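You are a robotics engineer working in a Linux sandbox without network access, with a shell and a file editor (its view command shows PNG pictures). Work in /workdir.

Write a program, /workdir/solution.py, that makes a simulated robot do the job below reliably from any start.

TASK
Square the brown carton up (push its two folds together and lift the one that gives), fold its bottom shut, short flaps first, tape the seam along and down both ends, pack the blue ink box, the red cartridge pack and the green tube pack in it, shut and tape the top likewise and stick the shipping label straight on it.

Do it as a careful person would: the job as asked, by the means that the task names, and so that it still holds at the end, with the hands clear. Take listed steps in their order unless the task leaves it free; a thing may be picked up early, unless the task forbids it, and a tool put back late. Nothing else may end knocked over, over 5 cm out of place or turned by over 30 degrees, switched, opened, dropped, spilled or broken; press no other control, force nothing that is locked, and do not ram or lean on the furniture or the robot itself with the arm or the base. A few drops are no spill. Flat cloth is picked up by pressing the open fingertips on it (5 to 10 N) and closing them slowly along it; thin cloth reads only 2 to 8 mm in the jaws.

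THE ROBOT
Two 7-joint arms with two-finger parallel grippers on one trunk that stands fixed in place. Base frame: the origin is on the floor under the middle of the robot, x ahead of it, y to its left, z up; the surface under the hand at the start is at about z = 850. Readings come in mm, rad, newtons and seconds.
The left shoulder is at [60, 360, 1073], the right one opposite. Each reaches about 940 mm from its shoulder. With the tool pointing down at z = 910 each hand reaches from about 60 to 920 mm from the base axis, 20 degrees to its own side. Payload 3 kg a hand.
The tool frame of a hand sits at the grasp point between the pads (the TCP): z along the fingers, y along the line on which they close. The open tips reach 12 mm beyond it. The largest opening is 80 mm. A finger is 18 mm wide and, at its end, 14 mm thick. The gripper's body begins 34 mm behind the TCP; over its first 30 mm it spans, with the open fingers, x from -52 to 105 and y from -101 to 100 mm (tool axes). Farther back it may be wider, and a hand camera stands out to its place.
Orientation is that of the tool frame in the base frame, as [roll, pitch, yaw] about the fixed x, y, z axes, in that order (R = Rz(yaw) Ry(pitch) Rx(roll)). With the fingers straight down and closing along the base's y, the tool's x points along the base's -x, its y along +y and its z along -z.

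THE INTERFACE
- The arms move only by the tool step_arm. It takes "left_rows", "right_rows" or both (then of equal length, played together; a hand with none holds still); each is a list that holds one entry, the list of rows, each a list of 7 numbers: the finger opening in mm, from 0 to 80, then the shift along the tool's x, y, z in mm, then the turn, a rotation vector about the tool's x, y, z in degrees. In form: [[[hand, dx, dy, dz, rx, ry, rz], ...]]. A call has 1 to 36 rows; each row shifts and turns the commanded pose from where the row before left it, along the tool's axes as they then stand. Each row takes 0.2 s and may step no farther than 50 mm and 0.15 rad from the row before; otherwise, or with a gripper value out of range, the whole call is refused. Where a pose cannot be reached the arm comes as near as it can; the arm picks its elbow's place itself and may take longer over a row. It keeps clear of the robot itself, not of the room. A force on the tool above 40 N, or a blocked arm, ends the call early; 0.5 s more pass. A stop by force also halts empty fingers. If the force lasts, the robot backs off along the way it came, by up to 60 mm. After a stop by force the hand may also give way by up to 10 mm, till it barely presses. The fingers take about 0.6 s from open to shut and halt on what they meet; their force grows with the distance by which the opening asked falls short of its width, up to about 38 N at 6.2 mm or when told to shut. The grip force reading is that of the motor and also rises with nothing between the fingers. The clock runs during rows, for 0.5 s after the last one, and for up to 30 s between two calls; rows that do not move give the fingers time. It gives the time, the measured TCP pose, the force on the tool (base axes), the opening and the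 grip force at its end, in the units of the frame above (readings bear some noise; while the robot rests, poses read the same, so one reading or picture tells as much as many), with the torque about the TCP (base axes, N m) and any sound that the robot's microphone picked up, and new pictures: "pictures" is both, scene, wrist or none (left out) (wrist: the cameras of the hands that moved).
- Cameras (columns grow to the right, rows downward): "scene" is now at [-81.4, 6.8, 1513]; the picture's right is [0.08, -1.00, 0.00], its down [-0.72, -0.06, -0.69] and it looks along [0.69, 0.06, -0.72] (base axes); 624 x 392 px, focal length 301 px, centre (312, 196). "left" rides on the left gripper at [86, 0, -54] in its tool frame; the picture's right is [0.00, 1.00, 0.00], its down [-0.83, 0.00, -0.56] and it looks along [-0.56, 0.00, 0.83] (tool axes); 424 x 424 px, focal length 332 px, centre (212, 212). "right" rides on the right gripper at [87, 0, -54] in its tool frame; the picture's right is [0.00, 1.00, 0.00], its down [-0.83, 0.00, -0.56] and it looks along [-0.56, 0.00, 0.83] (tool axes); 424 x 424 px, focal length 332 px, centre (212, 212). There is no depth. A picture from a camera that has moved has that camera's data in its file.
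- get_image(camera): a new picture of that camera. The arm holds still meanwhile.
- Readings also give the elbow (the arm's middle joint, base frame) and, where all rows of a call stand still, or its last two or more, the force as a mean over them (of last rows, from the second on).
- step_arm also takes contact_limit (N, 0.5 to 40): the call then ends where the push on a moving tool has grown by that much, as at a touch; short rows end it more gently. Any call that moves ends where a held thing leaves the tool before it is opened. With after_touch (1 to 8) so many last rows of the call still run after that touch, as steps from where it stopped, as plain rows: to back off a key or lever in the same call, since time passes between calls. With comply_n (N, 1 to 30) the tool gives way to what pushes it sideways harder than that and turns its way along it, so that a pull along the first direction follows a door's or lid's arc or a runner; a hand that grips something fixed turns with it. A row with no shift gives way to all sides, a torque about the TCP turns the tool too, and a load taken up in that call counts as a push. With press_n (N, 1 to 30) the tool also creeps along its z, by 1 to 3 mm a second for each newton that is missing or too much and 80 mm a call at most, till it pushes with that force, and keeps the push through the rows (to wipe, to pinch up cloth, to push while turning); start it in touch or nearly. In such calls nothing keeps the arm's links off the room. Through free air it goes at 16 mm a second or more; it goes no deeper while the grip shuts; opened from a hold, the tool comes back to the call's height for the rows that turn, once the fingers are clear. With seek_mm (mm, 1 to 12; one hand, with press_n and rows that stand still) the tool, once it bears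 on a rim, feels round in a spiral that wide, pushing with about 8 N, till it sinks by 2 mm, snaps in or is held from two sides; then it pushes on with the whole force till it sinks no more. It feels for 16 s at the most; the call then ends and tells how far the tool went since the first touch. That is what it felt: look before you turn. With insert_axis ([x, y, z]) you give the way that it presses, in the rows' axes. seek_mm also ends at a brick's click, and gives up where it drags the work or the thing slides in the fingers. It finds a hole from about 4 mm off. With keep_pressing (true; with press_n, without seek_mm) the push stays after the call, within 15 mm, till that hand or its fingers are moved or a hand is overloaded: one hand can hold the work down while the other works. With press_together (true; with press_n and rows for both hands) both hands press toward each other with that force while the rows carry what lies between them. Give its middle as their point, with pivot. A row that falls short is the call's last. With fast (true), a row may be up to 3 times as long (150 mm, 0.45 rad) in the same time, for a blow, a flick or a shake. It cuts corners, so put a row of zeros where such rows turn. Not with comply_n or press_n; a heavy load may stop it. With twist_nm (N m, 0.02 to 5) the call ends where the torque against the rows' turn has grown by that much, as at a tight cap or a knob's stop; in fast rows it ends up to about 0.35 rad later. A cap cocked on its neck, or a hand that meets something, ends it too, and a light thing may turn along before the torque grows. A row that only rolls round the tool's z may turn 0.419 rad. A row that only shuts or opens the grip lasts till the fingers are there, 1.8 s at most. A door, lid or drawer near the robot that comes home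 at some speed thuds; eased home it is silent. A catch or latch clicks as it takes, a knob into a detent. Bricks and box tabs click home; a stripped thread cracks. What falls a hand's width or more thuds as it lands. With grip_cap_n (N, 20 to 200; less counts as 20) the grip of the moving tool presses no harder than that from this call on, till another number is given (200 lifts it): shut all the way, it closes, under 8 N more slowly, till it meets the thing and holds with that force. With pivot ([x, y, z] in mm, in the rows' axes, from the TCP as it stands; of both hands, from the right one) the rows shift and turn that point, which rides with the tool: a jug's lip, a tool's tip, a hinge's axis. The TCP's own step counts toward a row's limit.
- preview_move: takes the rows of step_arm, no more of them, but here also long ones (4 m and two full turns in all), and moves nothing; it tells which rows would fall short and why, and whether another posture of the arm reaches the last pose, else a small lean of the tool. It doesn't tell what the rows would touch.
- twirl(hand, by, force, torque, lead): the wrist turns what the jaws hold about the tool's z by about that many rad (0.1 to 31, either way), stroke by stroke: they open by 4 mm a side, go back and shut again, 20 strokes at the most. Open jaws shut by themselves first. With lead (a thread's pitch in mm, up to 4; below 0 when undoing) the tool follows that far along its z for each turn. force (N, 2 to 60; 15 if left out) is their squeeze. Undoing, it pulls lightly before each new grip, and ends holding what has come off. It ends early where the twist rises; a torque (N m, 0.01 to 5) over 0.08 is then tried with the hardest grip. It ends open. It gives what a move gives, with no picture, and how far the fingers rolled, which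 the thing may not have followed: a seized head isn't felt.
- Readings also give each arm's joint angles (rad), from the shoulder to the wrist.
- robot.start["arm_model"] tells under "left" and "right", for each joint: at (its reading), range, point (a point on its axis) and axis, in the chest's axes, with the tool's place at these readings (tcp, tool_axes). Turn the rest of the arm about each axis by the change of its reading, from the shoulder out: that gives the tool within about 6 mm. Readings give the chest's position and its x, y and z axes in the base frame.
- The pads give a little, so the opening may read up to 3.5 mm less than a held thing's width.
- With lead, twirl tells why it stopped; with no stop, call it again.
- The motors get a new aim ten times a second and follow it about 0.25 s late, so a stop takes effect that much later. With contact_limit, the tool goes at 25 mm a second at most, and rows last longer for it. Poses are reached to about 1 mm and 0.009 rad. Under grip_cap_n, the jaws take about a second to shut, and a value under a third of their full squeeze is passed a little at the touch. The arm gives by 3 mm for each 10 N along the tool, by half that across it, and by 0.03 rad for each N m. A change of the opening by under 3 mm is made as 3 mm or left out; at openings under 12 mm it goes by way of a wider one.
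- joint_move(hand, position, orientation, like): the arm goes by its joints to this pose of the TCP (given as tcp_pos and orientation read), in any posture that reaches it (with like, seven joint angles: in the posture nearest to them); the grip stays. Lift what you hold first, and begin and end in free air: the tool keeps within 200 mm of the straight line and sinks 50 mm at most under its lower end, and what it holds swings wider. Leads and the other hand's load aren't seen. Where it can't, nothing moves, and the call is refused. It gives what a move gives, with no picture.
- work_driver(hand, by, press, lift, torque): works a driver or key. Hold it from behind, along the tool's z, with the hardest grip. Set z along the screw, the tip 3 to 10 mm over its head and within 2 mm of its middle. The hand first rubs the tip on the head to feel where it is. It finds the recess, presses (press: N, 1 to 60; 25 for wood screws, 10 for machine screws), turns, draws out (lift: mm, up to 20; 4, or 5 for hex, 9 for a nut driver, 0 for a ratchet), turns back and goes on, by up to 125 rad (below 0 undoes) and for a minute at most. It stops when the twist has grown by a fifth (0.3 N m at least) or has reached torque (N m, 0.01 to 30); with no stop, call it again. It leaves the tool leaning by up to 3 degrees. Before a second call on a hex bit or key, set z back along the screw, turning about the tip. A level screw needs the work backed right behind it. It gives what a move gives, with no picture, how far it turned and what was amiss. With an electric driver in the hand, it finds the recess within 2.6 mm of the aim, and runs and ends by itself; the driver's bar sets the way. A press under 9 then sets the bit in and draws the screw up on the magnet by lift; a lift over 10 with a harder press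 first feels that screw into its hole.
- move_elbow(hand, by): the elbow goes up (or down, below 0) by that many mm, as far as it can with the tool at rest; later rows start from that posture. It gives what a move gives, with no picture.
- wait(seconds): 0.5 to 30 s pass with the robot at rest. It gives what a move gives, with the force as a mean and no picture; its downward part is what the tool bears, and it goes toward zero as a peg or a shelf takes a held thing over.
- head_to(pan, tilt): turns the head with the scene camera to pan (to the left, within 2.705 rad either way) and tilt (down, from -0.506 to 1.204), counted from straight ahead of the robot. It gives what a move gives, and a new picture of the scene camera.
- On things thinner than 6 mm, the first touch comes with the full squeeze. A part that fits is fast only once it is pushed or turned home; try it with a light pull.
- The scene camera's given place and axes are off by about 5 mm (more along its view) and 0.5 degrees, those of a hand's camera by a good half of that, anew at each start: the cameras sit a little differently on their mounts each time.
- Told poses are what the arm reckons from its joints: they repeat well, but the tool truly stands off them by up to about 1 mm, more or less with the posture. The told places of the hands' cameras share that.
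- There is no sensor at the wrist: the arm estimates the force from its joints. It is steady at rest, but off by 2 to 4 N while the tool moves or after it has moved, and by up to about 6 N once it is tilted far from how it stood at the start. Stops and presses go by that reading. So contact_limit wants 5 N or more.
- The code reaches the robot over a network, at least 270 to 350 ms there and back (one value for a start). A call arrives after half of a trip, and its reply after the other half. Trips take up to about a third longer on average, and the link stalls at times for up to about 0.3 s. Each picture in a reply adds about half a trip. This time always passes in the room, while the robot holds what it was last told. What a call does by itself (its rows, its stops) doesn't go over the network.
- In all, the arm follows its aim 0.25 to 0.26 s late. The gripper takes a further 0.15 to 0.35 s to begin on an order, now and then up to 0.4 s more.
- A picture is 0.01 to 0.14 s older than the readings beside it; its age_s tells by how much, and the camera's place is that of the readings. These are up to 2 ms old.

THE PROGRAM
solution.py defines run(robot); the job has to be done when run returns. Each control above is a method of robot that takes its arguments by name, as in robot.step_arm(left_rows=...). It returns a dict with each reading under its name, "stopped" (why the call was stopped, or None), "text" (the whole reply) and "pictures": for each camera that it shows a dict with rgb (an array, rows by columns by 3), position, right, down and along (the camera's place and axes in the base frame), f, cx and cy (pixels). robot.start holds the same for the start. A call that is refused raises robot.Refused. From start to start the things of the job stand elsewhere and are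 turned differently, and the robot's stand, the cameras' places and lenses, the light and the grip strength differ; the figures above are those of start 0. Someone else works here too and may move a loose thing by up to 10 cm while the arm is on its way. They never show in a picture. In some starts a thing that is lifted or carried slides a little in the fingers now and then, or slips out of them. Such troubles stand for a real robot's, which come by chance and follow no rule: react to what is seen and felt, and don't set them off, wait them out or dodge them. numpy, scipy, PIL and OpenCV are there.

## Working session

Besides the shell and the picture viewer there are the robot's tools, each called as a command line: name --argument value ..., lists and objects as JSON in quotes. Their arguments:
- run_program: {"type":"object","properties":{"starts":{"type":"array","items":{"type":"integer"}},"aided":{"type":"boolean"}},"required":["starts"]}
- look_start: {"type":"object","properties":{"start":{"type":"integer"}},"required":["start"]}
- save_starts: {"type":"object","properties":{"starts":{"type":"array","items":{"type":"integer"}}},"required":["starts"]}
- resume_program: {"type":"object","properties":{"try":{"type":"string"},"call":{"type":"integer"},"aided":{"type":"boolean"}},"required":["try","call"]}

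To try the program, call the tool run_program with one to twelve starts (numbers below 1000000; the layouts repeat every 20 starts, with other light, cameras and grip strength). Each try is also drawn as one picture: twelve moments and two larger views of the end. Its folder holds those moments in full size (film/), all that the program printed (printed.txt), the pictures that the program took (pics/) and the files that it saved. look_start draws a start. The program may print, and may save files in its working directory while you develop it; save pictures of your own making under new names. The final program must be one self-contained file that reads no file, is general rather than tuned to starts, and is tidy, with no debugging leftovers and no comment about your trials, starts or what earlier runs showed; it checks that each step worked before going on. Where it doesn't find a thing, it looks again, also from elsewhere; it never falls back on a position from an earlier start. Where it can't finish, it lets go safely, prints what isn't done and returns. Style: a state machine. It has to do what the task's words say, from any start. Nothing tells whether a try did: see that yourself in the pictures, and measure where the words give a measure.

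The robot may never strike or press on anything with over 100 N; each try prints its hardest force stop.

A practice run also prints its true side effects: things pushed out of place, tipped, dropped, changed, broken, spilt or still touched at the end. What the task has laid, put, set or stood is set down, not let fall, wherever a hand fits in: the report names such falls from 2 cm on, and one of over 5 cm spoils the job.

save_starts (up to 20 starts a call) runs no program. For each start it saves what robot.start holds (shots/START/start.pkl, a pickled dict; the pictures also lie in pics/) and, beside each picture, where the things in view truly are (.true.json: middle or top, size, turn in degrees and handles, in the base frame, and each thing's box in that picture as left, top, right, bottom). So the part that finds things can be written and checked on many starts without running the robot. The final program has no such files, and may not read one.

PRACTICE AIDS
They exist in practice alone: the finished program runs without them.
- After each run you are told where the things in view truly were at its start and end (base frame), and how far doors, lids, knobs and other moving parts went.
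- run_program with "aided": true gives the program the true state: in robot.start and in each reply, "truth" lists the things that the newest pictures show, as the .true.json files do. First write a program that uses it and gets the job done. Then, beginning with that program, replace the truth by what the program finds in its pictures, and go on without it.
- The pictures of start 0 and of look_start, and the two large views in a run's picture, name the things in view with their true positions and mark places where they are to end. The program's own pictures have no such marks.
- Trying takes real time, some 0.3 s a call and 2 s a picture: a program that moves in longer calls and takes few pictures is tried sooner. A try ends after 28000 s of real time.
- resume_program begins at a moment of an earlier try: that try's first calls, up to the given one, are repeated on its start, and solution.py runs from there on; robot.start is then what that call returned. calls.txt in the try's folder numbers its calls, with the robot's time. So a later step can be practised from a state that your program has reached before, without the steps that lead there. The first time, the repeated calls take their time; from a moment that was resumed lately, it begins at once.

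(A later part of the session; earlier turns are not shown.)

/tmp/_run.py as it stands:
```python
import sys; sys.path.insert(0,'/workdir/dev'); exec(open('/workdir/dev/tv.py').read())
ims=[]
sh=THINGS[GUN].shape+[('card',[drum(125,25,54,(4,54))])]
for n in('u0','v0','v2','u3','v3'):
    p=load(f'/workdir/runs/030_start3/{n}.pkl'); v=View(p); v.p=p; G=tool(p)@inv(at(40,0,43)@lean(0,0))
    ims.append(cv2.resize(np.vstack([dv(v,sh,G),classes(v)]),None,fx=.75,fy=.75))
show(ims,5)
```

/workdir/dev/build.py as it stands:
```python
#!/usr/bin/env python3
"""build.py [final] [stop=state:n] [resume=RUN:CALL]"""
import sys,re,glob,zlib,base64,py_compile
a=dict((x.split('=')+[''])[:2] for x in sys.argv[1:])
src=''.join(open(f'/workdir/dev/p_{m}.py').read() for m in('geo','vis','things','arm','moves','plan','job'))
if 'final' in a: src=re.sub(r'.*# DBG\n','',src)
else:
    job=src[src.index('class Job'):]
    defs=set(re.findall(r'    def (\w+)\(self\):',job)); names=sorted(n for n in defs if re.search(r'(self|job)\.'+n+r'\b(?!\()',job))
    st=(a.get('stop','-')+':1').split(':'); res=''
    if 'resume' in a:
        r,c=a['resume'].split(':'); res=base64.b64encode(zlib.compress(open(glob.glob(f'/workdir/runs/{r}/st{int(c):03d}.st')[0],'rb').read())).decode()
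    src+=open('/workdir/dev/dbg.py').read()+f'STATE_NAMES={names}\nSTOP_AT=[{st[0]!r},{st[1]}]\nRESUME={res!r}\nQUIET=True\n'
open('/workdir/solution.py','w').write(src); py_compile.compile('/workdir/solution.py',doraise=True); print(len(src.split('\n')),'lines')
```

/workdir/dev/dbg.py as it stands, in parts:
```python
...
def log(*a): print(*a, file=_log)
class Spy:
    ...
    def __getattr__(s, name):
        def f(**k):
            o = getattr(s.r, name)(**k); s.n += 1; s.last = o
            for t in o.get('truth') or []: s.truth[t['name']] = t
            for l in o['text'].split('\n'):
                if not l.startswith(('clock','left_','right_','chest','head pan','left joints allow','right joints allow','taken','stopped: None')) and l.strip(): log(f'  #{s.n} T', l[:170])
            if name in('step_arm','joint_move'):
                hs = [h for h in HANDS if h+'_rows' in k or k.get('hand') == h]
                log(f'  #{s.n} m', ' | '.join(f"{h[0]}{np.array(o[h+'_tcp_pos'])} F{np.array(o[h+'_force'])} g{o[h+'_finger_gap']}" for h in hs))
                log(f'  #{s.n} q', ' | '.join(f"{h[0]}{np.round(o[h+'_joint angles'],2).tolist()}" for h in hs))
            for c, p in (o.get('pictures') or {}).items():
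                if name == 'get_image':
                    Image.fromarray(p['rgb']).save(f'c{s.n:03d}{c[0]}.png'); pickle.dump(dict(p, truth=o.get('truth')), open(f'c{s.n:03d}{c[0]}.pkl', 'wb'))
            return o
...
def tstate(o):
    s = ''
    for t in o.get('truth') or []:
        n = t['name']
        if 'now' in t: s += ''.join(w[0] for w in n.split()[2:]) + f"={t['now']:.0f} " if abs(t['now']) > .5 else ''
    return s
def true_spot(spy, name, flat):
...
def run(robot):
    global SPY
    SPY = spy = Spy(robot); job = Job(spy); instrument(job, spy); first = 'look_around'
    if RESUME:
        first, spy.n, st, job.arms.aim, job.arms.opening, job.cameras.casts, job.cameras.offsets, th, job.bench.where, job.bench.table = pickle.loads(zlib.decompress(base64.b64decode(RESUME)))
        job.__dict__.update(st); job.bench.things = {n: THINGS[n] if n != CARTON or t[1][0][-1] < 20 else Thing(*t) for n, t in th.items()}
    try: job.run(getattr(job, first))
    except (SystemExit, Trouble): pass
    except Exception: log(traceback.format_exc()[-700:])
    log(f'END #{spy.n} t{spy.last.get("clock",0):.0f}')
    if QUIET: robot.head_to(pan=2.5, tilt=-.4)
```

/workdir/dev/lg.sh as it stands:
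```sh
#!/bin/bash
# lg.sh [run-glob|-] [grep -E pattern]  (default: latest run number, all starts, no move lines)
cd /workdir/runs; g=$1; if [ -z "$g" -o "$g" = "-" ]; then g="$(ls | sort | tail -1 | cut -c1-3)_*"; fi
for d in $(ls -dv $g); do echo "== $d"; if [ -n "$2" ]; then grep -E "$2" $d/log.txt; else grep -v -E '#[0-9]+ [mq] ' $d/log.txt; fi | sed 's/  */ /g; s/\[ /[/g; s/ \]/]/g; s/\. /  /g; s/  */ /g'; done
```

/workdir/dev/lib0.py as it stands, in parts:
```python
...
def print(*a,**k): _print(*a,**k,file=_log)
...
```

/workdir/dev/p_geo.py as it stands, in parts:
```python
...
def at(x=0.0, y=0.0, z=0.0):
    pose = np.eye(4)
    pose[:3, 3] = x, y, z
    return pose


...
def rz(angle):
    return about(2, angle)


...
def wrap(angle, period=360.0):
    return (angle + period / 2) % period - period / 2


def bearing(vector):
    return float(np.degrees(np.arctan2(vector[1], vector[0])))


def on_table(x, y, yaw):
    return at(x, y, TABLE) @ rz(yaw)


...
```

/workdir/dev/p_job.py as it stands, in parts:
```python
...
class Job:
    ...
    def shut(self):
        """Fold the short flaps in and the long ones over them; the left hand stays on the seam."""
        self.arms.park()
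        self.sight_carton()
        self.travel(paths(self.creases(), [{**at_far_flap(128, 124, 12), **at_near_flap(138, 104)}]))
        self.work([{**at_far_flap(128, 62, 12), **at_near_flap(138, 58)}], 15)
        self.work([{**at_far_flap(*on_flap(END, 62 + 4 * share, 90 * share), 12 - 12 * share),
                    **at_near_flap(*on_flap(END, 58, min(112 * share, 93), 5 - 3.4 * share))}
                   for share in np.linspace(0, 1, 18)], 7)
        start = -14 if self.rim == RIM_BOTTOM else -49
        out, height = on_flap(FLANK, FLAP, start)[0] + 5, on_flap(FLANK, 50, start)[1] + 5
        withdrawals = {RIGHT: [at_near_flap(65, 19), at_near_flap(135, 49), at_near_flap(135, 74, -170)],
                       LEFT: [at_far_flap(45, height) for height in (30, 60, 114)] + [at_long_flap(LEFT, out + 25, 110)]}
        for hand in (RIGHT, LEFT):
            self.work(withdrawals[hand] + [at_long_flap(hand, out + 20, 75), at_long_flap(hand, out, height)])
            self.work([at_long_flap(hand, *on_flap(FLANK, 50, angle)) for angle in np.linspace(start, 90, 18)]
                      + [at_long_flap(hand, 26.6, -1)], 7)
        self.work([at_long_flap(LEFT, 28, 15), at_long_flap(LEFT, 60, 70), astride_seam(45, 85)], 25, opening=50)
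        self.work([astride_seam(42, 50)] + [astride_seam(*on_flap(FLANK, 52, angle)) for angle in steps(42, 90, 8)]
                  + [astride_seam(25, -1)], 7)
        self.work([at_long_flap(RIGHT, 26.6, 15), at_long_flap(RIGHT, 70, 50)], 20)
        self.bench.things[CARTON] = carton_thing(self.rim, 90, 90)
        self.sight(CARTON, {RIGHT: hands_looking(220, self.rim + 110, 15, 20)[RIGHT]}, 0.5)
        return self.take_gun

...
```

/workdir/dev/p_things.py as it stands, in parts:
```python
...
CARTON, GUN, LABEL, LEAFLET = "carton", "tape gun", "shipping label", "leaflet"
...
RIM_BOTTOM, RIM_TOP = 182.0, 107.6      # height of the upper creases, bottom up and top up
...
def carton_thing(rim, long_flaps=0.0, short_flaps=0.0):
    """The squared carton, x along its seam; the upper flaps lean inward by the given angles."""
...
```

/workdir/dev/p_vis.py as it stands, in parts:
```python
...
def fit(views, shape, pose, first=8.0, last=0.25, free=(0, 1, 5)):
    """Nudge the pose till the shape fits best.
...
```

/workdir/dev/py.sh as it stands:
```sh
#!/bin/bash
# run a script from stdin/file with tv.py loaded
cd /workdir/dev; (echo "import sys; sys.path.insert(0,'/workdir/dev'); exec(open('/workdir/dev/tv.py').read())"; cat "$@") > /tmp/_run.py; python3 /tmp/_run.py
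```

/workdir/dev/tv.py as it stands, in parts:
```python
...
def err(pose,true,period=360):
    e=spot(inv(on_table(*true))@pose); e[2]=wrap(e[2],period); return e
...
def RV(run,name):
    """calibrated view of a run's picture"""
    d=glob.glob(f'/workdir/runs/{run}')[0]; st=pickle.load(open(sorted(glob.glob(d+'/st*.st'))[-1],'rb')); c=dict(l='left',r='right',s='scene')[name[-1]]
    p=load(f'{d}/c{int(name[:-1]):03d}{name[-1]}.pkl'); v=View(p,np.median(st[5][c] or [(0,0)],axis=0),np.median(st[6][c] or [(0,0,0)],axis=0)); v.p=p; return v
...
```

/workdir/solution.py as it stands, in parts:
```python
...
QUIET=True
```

View /tmp/m.png

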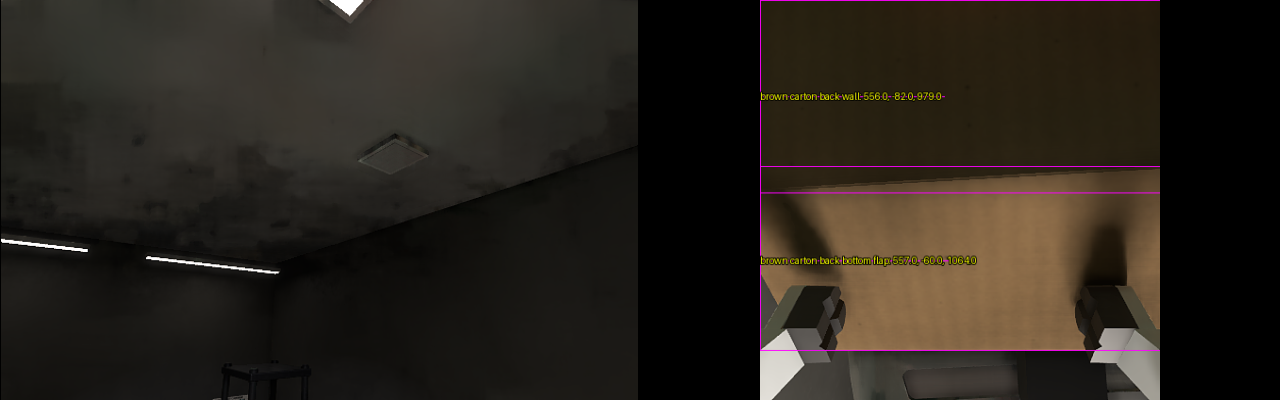

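```bash
cd /workdir/dev; python3 - <<'E'
s=open('dbg.py').read()
s=s.replace('''        def f(**k):
            o = getattr''','''        def f(**k):
            if name == 'step_arm' and PROBE and not k.pop('_p', 0):
                n = max(len(v[0]) for a, v in k.items() if a.endswith('_rows'))
                for i in range(0, n, PROBE):
                    o = f(**{a: [v[0][i:i+PROBE]] if a.endswith('_rows') else v for a, v in k.items()}, _p=1)
                    p = s.get_image(camera='scene'); log(f'  #{s.n} P{i}/{n}', true_spot(s, CARTON, 0), tstate(p), *(np.round(o[h+'_force']).astype(int) for h in HANDS))
                    if o['stopped'] or 'short by' in o['text']: break
                return o
            o = getattr''')
s=s.replace("if QUIET: robot.head_to(pan=2.5, tilt=-.4)","")
s+='''
def probe(n):
    global PROBE
    PROBE = n
PROBE = 0
'''
open('dbg.py','w').write(s)
s=open('p_job.py').read()
s=s.replace('''        start = -14 if''','''        probe(3)    # DBG
        start = -14 if''')
open('p_job.py','w').write(s)
E
./build.py resume=038_start3:33 stop=take_gun
```

```text
1173 lines
```

resume_program --try "038_start3" --call 33 --aided true

```text
start 3: the program ran to its end; ended at 136 s after 33 calls; force stops 1, the hardest at 48 N; side effects: ord carton left bottom is still touched; ord carton back bottom is still touched; ord carton right bottom is still touched; picture: runs/039_start3/film.png
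truly, at the start (base frame, mm): brown carton middle [550.0, 25.0, 852.0], turned -90.0 degrees; blue ink box middle [702.0, 375.0, 872.0], turned -84.0 degrees; brown carton inside top [503.0, 25.0, 928.0], turned -90.0 degrees; red cartridge pack middle [567.0, 374.0, 867.0], turned -171.0 degrees; green tube pack middle [716.0, 210.0, 863.0], turned -143.0 degrees; shipping label middle [575.0, -490.0, 925.0], turned -90.0 degrees; brown carton back top flap middle [641.0, -125.0, 861.0], turned to 0.0 degrees (shut 90.0, open 0.0); brown carton back wall middle [550.0, -125.0, 861.0], turned to 178.0 degrees (shut 90.0, open 0.0); red tape gun middle [569.0, -351.0, 879.0], turned 10.0 degrees; brown carton back bottom flap middle [459.0, -125.0, 861.0], turned to 0.0 degrees (shut 90.0, open 0.0); brown carton front top flap middle [641.0, 25.0, 852.0], turned to 0.0 degrees (shut 90.0, open 0.0); brown carton left top flap middle [637.0, 60.0, 858.0], turned to 0.0 degrees (shut 90.0, open 0.0); carton leaflet middle [919.0, -20.0, 983.0], turned -90.0 degrees; brown carton left wall middle [550.0, 60.0, 858.0], turned to 2.0 degrees (shut 90.0, open 0.0); brown carton front bottom flap middle [459.0, 25.0, 852.0], turned to 0.0 degrees (shut 90.0, open 0.0); label feeder middle [601.0, -490.0, 887.0], turned -90.0 degrees
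truly, at the end (base frame, mm): brown carton middle [553.0, 71.0, 978.0], turned 177.0 degrees; blue ink box middle [702.0, 375.0, 872.0], turned -84.0 degrees; brown carton inside top [550.0, -6.0, 1026.0], turned 177.0 degrees; red cartridge pack middle [567.0, 374.0, 867.0], turned -171.0 degrees; green tube pack middle [716.0, 210.0, 863.0], turned -143.0 degrees; shipping label middle [575.0, -490.0, 925.0], turned -90.0 degrees; brown carton back bottom flap middle [553.0, -61.0, 1063.0], turned to 35.5 degrees (shut 90.0, open 0.0); brown carton front bottom flap middle [554.0, 72.0, 1070.0], turned to -1.2 degrees (shut 90.0, open 0.0); brown carton left bottom flap middle [626.0, -11.0, 1029.0], turned to 89.1 degrees (shut 90.0, open 0.0); brown carton right bottom flap middle [479.0, -1.0, 1028.0], turned to 89.3 degrees (shut 90.0, open 0.0); brown carton back wall middle [551.0, -83.0, 979.0], turned to 87.8 degrees (shut 90.0, open 0.0); brown carton left wall middle [664.0, -12.0, 979.0], turned to 92.2 degrees (shut 90.0, open 0.0); brown carton right wall middle [441.0, 0.0, 979.0], turned to 92.2 degrees (shut 90.0, open 0.0); brown carton front top flap middle [553.0, 65.0, 887.0], turned to 7.6 degrees (shut 90.0, open 0.0); brown carton back top flap middle [551.0, -83.0, 888.0], turned to -0.2 degrees (shut 90.0, open 0.0); brown carton left top flap middle [664.0, -12.0, 891.0], turned to 0.0 degrees (shut 90.0, open 0.0)
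truly, parts that move: brown carton back top flap turns from 90 (shut) to 0 (open) degrees: 0 at the start, -0.6 to 1 on the way, -0.2 at the end; brown carton back wall turns from 90 (shut) to 0 (open) degrees: 178 at the start, 53 to 178 on the way, 87.8 at the end; brown carton back bottom flap turns from 90 (shut) to 0 (open) degrees: 0 at the start, -1 to 38.3 on the way, 35.5 at the end; brown carton front top flap turns from 90 (shut) to 0 (open) degrees: 0 at the start, -0.3 to 8.1 on the way, 7.6 at the end; brown carton left top flap turns from 90 (shut) to 0 (open) degrees: 0 at the start, 0 to 0 on the way, 0 at the end; brown carton left wall turns from 90 (shut) to 0 (open) degrees: 2 at the start, 2 to 127 on the way, 92.2 at the end; brown carton front bottom flap turns from 90 (shut) to 0 (open) degrees: 0 at the start, -1.3 to 0.1 on the way, -1.2 at the end; brown carton left bottom flap turns from 90 (shut) to 0 (open) degrees: 0 at the start, 0 to 89.8 on the way, 89.1 at the end
```

```bash
cd /workdir/dev; ./lg.sh | cut -c1-130
```

```text
== 039_start3
SHUT #33 t88
 #38 sight carton [550 -25.7 -9.2] err [-3 5.8 0.3] bw=92 rw=88 lw=88 
 #43 P0/16 [548.5 -27.5 -1.8] fbf=-1 lbf=89 rbf=89 rw=91 bbf=-1 lw=91 bw=89 btf=1 [1 0 4] [0 2 -4]
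 #45 P3/16 [548.5 -27 -1.5] fbf=-1 lbf=89 rbf=89 bbf=-1 lw=91 bw=89 rw=91 btf=1 [0 2 5] [0 2 -4]
 #47 P6/16 [548.5 -27.5 -1.8] fbf=-1 lbf=89 rbf=89 bbf=-1 lw=91 bw=89 rw=91 btf=1 [-1 0 5] [2 0 -3]
 #49 P9/16 [548.5 -27.5 -1.8] fbf=-1 lbf=89 bbf=-1 rbf=89 lw=91 bw=89 rw=91 btf=1 [0 0 5] [1 -1 -2]
 #51 P12/16 [548.5 -27 -2.1] fbf=-1 lbf=89 bbf=-1 rbf=89 lw=91 bw=89 rw=91 btf=1 [-1 1 5] [2 -1 0]
 #53 P15/16 [548 -27.5 -1.8] fbf=-1 bbf=-1 lbf=89 rbf=89 lw=91 bw=89 rw=91 btf=1 [1 2 4] [1 -2 -3]
 #55 P0/20 [548 -26.5 -1.8] bbf=5 fbf=-1 lbf=89 rbf=89 bw=89 lw=91 rw=91 btf=1 [0 2 4] [1 -4 -1]
 #57 P3/20 [549.5 -21.5 -2.3] bbf=13 fbf=-1 lbf=90 rbf=90 bw=88 lw=92 rw=92 ftf=2 btf=1 [0 4 4] [1 -6 0]
 #59 P6/20 [551.5 -10.5 -2.8] bbf=16 fbf=-1 lbf=89 rbf=89 bw=88 lw=92 rw=92 ftf=7 btf=1 [1 3 4] [0 -6 2]
 #61 P9/20 [551.5 -10.5 -2.8] bbf=32 fbf=-1 lbf=89 rbf=89 bw=88 lw=92 rw=92 ftf=7 btf=1 [1 2 4] [1 -4 6]
 #63 P12/20 [551.5 -9 -2.6] bbf=38 fbf=-1 lbf=90 rbf=90 bw=88 lw=92 rw=92 ftf=8 [2 5 2] [-5 -7 24]
 #64 T stops so far: 1, the hardest at 48 N
 #64 T stopped in row 3 (right hand): the force on the tool passed its limit at 48 N (the readings are from after the stop); the c
 #65 P15/20 [552.5 -6 -3.1] bbf=35 fbf=-1 lbf=89 rbf=89 bw=88 lw=92 rw=92 ftf=8 [-2 4 4] [2 -6 -1]
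TROUBLE shut stopped in row 3 (right hand): the force on the tool passed its limit at 48 N (the readings are from after the stop);
 S bbf=36 fbf=-1 lbf=89 rbf=89 bw=88 lw=92 rw=92 ftf=8 
END #66 t0
```

```bash
cd /workdir/dev
cat > ttube.py <<'E'
def truth_spot(p):
    T={t['name']:t for t in p['truth']}; l=T['brown carton left wall'];r=T['brown carton right wall']
    return np.r_[np.add(l['centre'][:2], r['centre'][:2])/2, wrap(bearing(np.subtract(l['centre'], r['centre'])), 180)]
sh=carton_thing(RIM_BOTTOM).shape
S=[('037_start3',27),('037_start3',35),('037_start5',31),('037_start5',39),('039_start3',37)]
for mode in(0,1):
  print('mode',mode)
  for run,n in S:
    vs=[RV(run,f'{n}l'),RV(run,f'{n+1}r')]; t=truth_spot(vs[0].p)
    if mode:
        for v in vs: v.weights['card']=np.where(v.masks['card'],1,-1).astype(np.float32)
    o=[err(fit(w,sh,on_table(*t)@at(5,-4)@rz(2),16),t) for w in(vs,vs[:1],vs[1:])]; print(*o,err(fit(vs,sh,on_table(*t),2),t))
E
./py.sh ttube.py
```

```text
mode 0
[-1.4  3.2 -1.1] [ 0.  -1.5 -0.6] [-2.8  5.7 -0.1] [-1.7  3.  -1. ]
[-4.2  4.7  0.1] [-1.6 -1.4 -0.1] [-2.4  6.8 -0.4] [-3.2  4.  -1. ]
[-0.3 -0.2 -1.4] [ 2.1 -2.6 -1.3] [-3.5  2.5 -1.4] [ 0.2 -0.8 -1.7]
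[-2.   1.2 -1.2] [ 0.5 -2.9  0.5] [-2.1  4.7 -2.5] [-2.   1.5 -1.9]
[-3.9  5.7 -0.4] [-2.   0.1 -0.5] [-2.4  7.5 -1.5] [-3.7  5.8 -0.5]
mode 1
[-0.7  3.2 -1.1] [-0.5 -2.2 -1. ] [-2.6  6.8  0.7] [-0.9  4.  -1.5]
[-1.7  3.7 -0.6] [-1.6 -2.7 -1.4] [-2.3  6.8 -0.3] [-2.   4.5 -0.9]
[-0.6  0.3 -1.4] [ 1.8 -3.3 -1.7] [-2.4  3.1 -1.5] [-0.7  0.5 -0.8]
[-1.6  0.3 -1.7] [ 0.  -3.8 -1.9] [-2.3  3.6 -1.6] [-1.5  1.2 -1.3]
[-2.7  5.7 -0.6] [-1.4 -0.6 -0.3] [-2.7  7.1 -1.2] [-2.2  4.3 -1.4]
```

```bash
cd /workdir && wc -l dev/*.py && cat dev/p_geo.py
```

```text
    14 dev/build.py
    95 dev/dbg.py
    18 dev/e1.py
     6 dev/e10.py
     9 dev/e11.py
     2 dev/e12.py
    14 dev/e13.py
     4 dev/e14.py
    20 dev/e15.py
    11 dev/e16.py
    10 dev/e17.py
    12 dev/e18.py
    12 dev/e18_label.py
    16 dev/e19.py
    17 dev/e2.py
    16 dev/e3.py
    17 dev/e4.py
    23 dev/e5.py
     6 dev/e6.py
    14 dev/e7.py
    11 dev/e8.py
     2 dev/e9.py
    28 dev/feas.py
    31 dev/kin.py
     4 dev/lab.py
    18 dev/lay.py
   131 dev/lib0.py
    15 dev/mont.py
   150 dev/p_arm.py
   129 dev/p_geo.py
   340 dev/p_job.py
    96 dev/p_moves.py
   141 dev/p_plan.py
    54 dev/p_things.py
   163 dev/p_vis.py
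    34 dev/packchk.py
    45 dev/s1.py
    22 dev/s2.py
    17 dev/s3.py
    51 dev/s4.py
     4 dev/s5.py
    14 dev/tscene.py
    12 dev/ttube.py
    39 dev/tv.py
    31 dev/vt.py
  1918 total
"""Erect, tape, pack, seal and label a carton with two arms.

Lengths are in mm and angles in degrees.  Poses are 4 x 4 matrices in the base frame.
"""
import collections
import itertools

import cv2
import numpy as np
from scipy.spatial.transform import Rotation

LEFT, RIGHT = HANDS = ("left", "right")
SIDE = {LEFT: 1, RIGHT: -1}
TABLE = 850.0


class Trouble(Exception):
    """A step did not go as it should."""


# --------------------------------------------------------------------------- geometry

inv = np.linalg.inv


def at(x=0.0, y=0.0, z=0.0):
    pose = np.eye(4)
    pose[:3, 3] = x, y, z
    return pose


def about(axis, angle):
    i, j = (axis + 1) % 3, (axis + 2) % 3
    pose = np.eye(4)
    pose[i, i] = pose[j, j] = cos(angle)
    pose[j, i], pose[i, j] = sin(angle), -sin(angle)
    return pose


def rx(angle):
    return about(0, angle)


def ry(angle):
    return about(1, angle)


def rz(angle):
    return about(2, angle)


def sin(angle):
    return np.sin(np.radians(angle))


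def cos(angle):
    return np.cos(np.radians(angle))


def wrap(angle, period=360.0):
    return (angle + period / 2) % period - period / 2


def bearing(vector):
    return float(np.degrees(np.arctan2(vector[1], vector[0])))


def on_table(x, y, yaw):
    return at(x, y, TABLE) @ rz(yaw)


def spot(pose):
    """The x, y and yaw of a pose."""
    return np.array([pose[0, 3], pose[1, 3], bearing(pose[:, 0])])


def placed(pose, points):
    return np.asarray(points, float) @ pose[:3, :3].T + pose[:3, 3]


def turn_between(a, b):
    """The rotation vector, in a's axes and in degrees, that turns a into b."""
    return np.degrees(Rotation.from_matrix(a[:3, :3].T @ b[:3, :3]).as_rotvec())


def apart(a, b):
    """The distance and the angle between two poses."""
    return np.linalg.norm(a[:3, 3] - b[:3, 3]), np.linalg.norm(turn_between(a, b))


def close(a, b, distance, angle):
    d, t = apart(a, b)
    return d <= distance and t <= angle


def blend(a, b, share):
    pose = at(*(a[:3, 3] + share * (b[:3, 3] - a[:3, 3])))
    pose[:3, :3] = a[:3, :3] @ Rotation.from_rotvec(np.radians(share * turn_between(a, b))).as_matrix()
    return pose


def steps(start, end, count):
    """Evenly spaced values after start, up to and with end."""
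    return list(np.linspace(start, end, count + 1)[1:])


def lean(heading, tilt):
    """Fingers tilted from straight down toward a heading, the camera behind them."""
    return rz(heading) @ ry(180 - tilt)


def block(xs, ys, zs):
    return np.array(list(itertools.product(xs, ys, zs)), float)


def cloud(*spans):
    """Points 25 mm apart at most throughout a box."""
    return block(*(np.linspace(low, high, 2 + int(abs(high - low) // 25)) for low, high in spans))


def drum(x, y, radius, zs):
    return np.array([(x + radius * cos(a), y + radius * sin(a), z) for a in range(0, 360, 15) for z in zs])


def inside(polygon, point):
    """How far a point lies within the polygon, seen from above."""
    return cv2.pointPolygonTest(polygon, (float(point[0]), float(point[1])), True)
```

```bash
cd /workdir && cat dev/p_moves.py && cat dev/p_arm.py
```

```text
# --------------------------------------------------------------------------- stances of the hands

# A stance is a pose for each hand, in the frame of the thing that is worked on.

def paths(frame, stances):
    return {hand: [frame @ stance[hand] for stance in stances] for hand in stances[0]}


def from_side(hand, tilt):
    return lean(-90 * SIDE[hand], tilt)


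def hands_looking(out, height, tilt, along=0.0):
    return {hand: at(along, SIDE[hand] * out, height) @ from_side(hand, tilt) for hand in HANDS}


def hands_at_folds(lift=0.0, angle=2.0, roll=0.0, pitch=0.0, left_tilt=4.0, right_tilt=6.0, squeeze=7.0):
    """Fingertips on the two folds of the carton, whose walls stand at that angle to each other."""
    tube = at(z=3.0 + lift + 110 * sin(roll) + 75 * sin(angle - roll)) @ ry(pitch) @ rx(roll)
    fold = np.array([110 + 75 * cos(angle), -75 * sin(angle)])
    fold -= squeeze * fold / np.linalg.norm(fold)
    return {hand: tube @ at(-27, *SIDE[hand] * fold) @ from_side(hand, tilt) @ BACK_EDGE
            for hand, tilt in zip(HANDS, (left_tilt, right_tilt))}


# The share of the way to the standing place, then the arguments of hands_at_folds.
OPENING_KEYS = np.array([(0, 0, 2, 0, 0, 4, 6, 7), (0, 0, 10, 0, 0, 4, 6, 7), (0, 0, 20, 0, 0, 4, 6, 5),
                         (0, 0, 30, 0, 0, 14, 6, 4)])
STANDING_KEYS = np.array([OPENING_KEYS[-1], (0, 25, 38, 14, 0, 34, 7, 3), (0.3, 105, 55, 27.5, 0, 97, 42, 2),
                          (0.7, 105, 70, 35, 45, 105, 35, 2), (1, 50, 90, 45, 90, 115, 25, 2),
                          (1, 5, 92, 46, 90, 115, 25, 2), (1, -29, 115, 57.5, 90, 117, 22, 2),
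                          (1, -41.5, 130, 65, 90, 115, 25, 2), (1, -15.5, 100, 50, 90, 110, 30, 2),
                          (1, 9, 80, 45, 90, 100, 40, 2)])


def hands_at_flanks(rim, out, lift=0.0):
    """Open fingertips against the two long walls."""
    height, tilt = (155, 60) if rim == RIM_BOTTOM else (100, 45)
    return {hand: at(0, SIDE[hand] * out, height + lift) @ from_side(hand, tilt) @ BACK_EDGE for hand in HANDS}


def hands_turning(out, lift, pitch, tilt):
    """Open fingertips against the two long walls of a carton that is being turned over."""
    edge = at(z=9) @ from_side(LEFT, tilt) @ BACK_EDGE if tilt < 90 else at(z=-9) @ from_side(LEFT, tilt) @ FRONT_EDGE
    return {hand: at(z=93 + lift) @ ry(pitch) @ rz(90 - 90 * SIDE[hand]) @ at(y=out) @ edge for hand in HANDS}


# The stances from here on are given from the middle of the carton's upper creases.

def on_flap(crease, radius, angle, outside=HALF_BOARD):
    """How far out and how high a point on a flap lies when the flap leans inward by the angle."""
    return crease - radius * sin(angle) + outside * cos(angle), radius * cos(angle) + outside * sin(angle)


def at_far_flap(out, height, roll=0.0):
    return {LEFT: at(out, 40, height - 4) @ ry(-roll) @ from_side(LEFT, 0) @ at(0, -40, -12)}


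def at_near_flap(out, height, across=-40.0):
    return {RIGHT: at(-out, across, height - 4) @ ry(-30) @ from_side(RIGHT, 0) @ at(0, 54, -12)}


def at_long_flap(hand, out, height, along=45.0, tilt=50.0):
    return {hand: at(along, SIDE[hand] * out, height) @ from_side(hand, tilt) @ FRONT_EDGE}


def within_long_flaps(out, height):
    return {**at_long_flap(LEFT, out, height, 0, 15), **at_long_flap(RIGHT, out, height, 0, 15)}


def astride_seam(out, height, along=-85.0):
    """The left fingers, 50 mm apart, across the near end of the seam."""
    return {LEFT: at(along, out, height) @ lean(0, 20) @ at(-9, -25, -12)}


def gun_at(along, height, tilt, across=0.0):
    """The pose of the tape gun, nose down, for a place of its roller."""
    return at(along, across, height + HALF_BOARD) @ ry(90 + tilt) @ rx(90) @ at(-235, 33, -29)


def in_carton(along, height, roll=0.0):
    return {LEFT: at(along, 13, height - RIM_TOP) @ ry(-roll) @ from_side(LEFT, -23)}


def pinching(slope, yaw, camera_side):
    """The hand on the label's free end, from the line where that end bends up."""
    return ry(slope) @ at(-30) @ rz(yaw) @ ry(90) @ rz(90 * camera_side)


def on_pack(name, place):
    """The left hand's grip on a pack that lies there, the camera toward the left or the robot."""
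    x, y, yaw = spot(place)
    easy = bearing((x - 60, y - 360)) - 45
    return on_table(x, y, easy + wrap(yaw - easy, 180)) @ at(-11, 0, PACKS[name][2] - 5) @ lean(0, -23)


# --------------------------------------------------------------------------- arms

DOWN = lean(0, 0)
FRONT_EDGE, BACK_EDGE = at(-9, 0, -12), at(9, 0, -12)    # from an edge of the fingertips to the TCP
PARKED = {hand: at(420, 430 * SIDE[hand], 1200) @ DOWN for hand in HANDS}
REST_JOINTS = [0.0, 0.0, 0.0, 2.0, 0.0, 1.3, 0.0]
HAND_BODY = np.vstack([cloud((-20, 20), (-102, 102), (-110, -34)), cloud((-52, -28), (-17, 17), (-80, -45)),
                       cloud((72, 105), (-15, 15), (-82, -50)), cloud((-44, 44), (-44, 44), (-250, -110))])


def hand_points(pose, opening=80.0):
    """Points all over a hand, for judging the room it needs."""
    fingers = [cloud((-9, 9), (side * opening / 2, side * (opening / 2 + thickness)), depth)
               for side in (1, -1) for thickness, depth in ((14, (-8, 12)), (24, (-34, -24)))]
    return placed(pose, np.vstack([HAND_BODY] + fingers))


def strain(hand, pose):
    """By how much a pose puts the wrist uncomfortably near to or far from the shoulder."""
    reach = np.linalg.norm(placed(pose, (0, 0, -207)) - (60, 360 * SIDE[hand], 1073))
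    return max(0.0, 310 - reach, reach - 760)


class Arms:
    """Moves the hands through lists of poses, and keeps the latest readings."""

    def __init__(self, robot):
        self.robot = robot
        self.reading = robot.start
        self.aim = {hand: self.pose(hand) for hand in HANDS}
        self.opening = {hand: 80.0 for hand in HANDS}
        self.heard = ""

    def pose(self, hand):
        pose = at(*self.reading[hand + "_tcp_pos"])
        pose[:3, :3] = Rotation.from_euler("xyz", self.reading[hand + "_orientation"]).as_matrix()
        return pose

    def gap(self, hand):
        return self.reading[hand + "_finger_gap"]

    def force(self, hand):
        return np.array(self.reading[hand + "_force"])

    def give(self, hand):
        """How far the hand is pushed off its aim."""
        return self.pose(hand)[:3, 3] - self.aim[hand][:3, 3]

    def call(self, control, **arguments):
        try:
            reply = getattr(self.robot, control)(**arguments)
        except self.robot.Refused as refusal:
            raise Trouble(f"{control} was refused: {refusal}") from refusal
        if "left_tcp_pos" in reply:
            self.reading = reply
        self.heard += " ".join(line for line in reply["text"].splitlines() if line.startswith("heard"))
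        return reply

    def rows(self, paths, step, turn):
        poses = {hand: [self.aim[hand]] for hand in paths}
        for index in range(max(map(len, paths.values()))):
            legs = {hand: (poses[hand][-1], path[min(index, len(path) - 1)]) for hand, path in paths.items()}
            count = max(1, int(np.ceil(np.max([np.divide(apart(*leg), (step, turn)) for leg in legs.values()]))))
            for hand, leg in legs.items():
                poses[hand] += [blend(*leg, share) for share in steps(0, 1, count)]
        return {hand: [[self.opening[hand], *map(float, (inv(a) @ b)[:3, 3]), *map(float, turn_between(a, b))]
                       for a, b in zip(way, way[1:])] for hand, way in poses.items()}

    def move(self, paths, step=40.0, opening=None, settle=0, **options):
        """Play a path for each given hand, in step with one another, at so many mm a row."""
        if opening is not None:
            self.opening.update({hand: float(np.clip(opening, 0, 80)) for hand in paths})
        rows = self.rows({hand: path + path[-1:] * settle for hand, path in paths.items()}, step, 8.0)
        for first in range(0, max(map(len, rows.values())), 36):
            reply = self.call("step_arm", **{hand + "_rows": [rows[hand][first:first + 36]] for hand in rows}, **options)
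            if reply["stopped"] or "short by" in reply["text"]:
                self.aim.update({hand: self.pose(hand) for hand in paths})
                raise Trouble(reply["stopped"] or "a pose is out of reach")
        self.aim.update({hand: path[-1] for hand, path in paths.items()})

    def grip(self, hand, opening):
        self.move({hand: [self.aim[hand]]}, opening=opening, settle=1)

    def rise(self, hands, height, step=40.0):
        """Go straight up to at least that height."""
        paths = {hand: [at(z=height - self.aim[hand][2, 3]) @ self.aim[hand]]
                 for hand in hands if self.aim[hand][2, 3] < height - 1}
        if paths:
            self.move(paths, step)

    def swing(self, hand, pose, joints=REST_JOINTS):
        """Go by the joints to a pose in free air, in the posture nearest to the given one."""
        reply = self.call("joint_move", hand=hand, position=pose[:3, 3].tolist(), like=list(map(float, joints)),
                          orientation=Rotation.from_matrix(pose[:3, :3]).as_euler("xyz").tolist())
        self.aim[hand] = self.pose(hand)
        if reply["stopped"]:
            raise Trouble(reply["stopped"])

    def posture(self, hand, pose, joints):
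        """Joint angles near the given ones that reach the pose, and their least distance from a stop."""
        model = self.robot.start["arm_model"][hand]
        low, high = np.transpose(model["range"])
        chest = at(*self.reading["chest position"])
        tool = at(*model["tcp"])
        tool[:3, :3] = np.transpose(model["tool_axes"])
        for _ in range(40):
            link, points, axes = chest, [], []
            for point, axis, angle in zip(model["point"], model["axis"], np.subtract(joints, model["at"])):
                points.append(placed(link, point))
                axes.append(link[:3, :3] @ axis)
                hinge = at(*point)
                hinge[:3, :3] = cv2.Rodrigues(np.multiply(axis, angle))[0]
                link = link @ hinge @ at(*np.negative(point))
            now = link @ tool
            miss = np.append((pose - now)[:3, 3] / 300, now[:3, :3] @ np.radians(turn_between(now, pose)))
            room = np.minimum(joints - low, high - joints)
            if np.linalg.norm(miss) < 0.003:
                return joints, room.min()
            jacobian = np.vstack([np.cross(axes, now[:3, 3] - points).T / 300, np.transpose(axes)])
            ease = np.clip(room / 0.4, 0.05, 1.0)
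            change = ease * (jacobian.T @ np.linalg.solve((jacobian * ease) @ jacobian.T + 0.001 * np.eye(6), miss))
            joints = np.clip(joints + change * min(1.0, 0.3 / np.abs(change).max()), low, high)
        return joints, -1.0

    def park(self, hands=HANDS):
        self.rise(hands, 1150)
        for hand in hands:
            if not close(self.aim[hand], PARKED[hand], 5, 2):
                self.swing(hand, PARKED[hand])


class Cameras:
    """Takes pictures, and learns each camera's colour cast and offset from them."""

    def __init__(self, arms):
        self.arms = arms
        self.casts = {camera: [] for camera in (*HANDS, "scene")}
        self.offsets = {camera: [] for camera in self.casts}

    def look(self, camera):
        picture = self.arms.call("get_image", camera=camera)["pictures"][camera]
        casts, offsets = self.casts[camera], self.offsets[camera]
        plain = View(picture)
        cast = plain.cast()
        offset = plain.offset() if camera in HANDS and self.arms.gap(camera) > 79.5 else None
        casts += [] if cast is None else [cast]
        offsets += [] if offset is None else [offset]
        return View(picture, np.median(casts or [(0, 0)], axis=0), np.median(offsets or [(0, 0, 0)], axis=0))
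```

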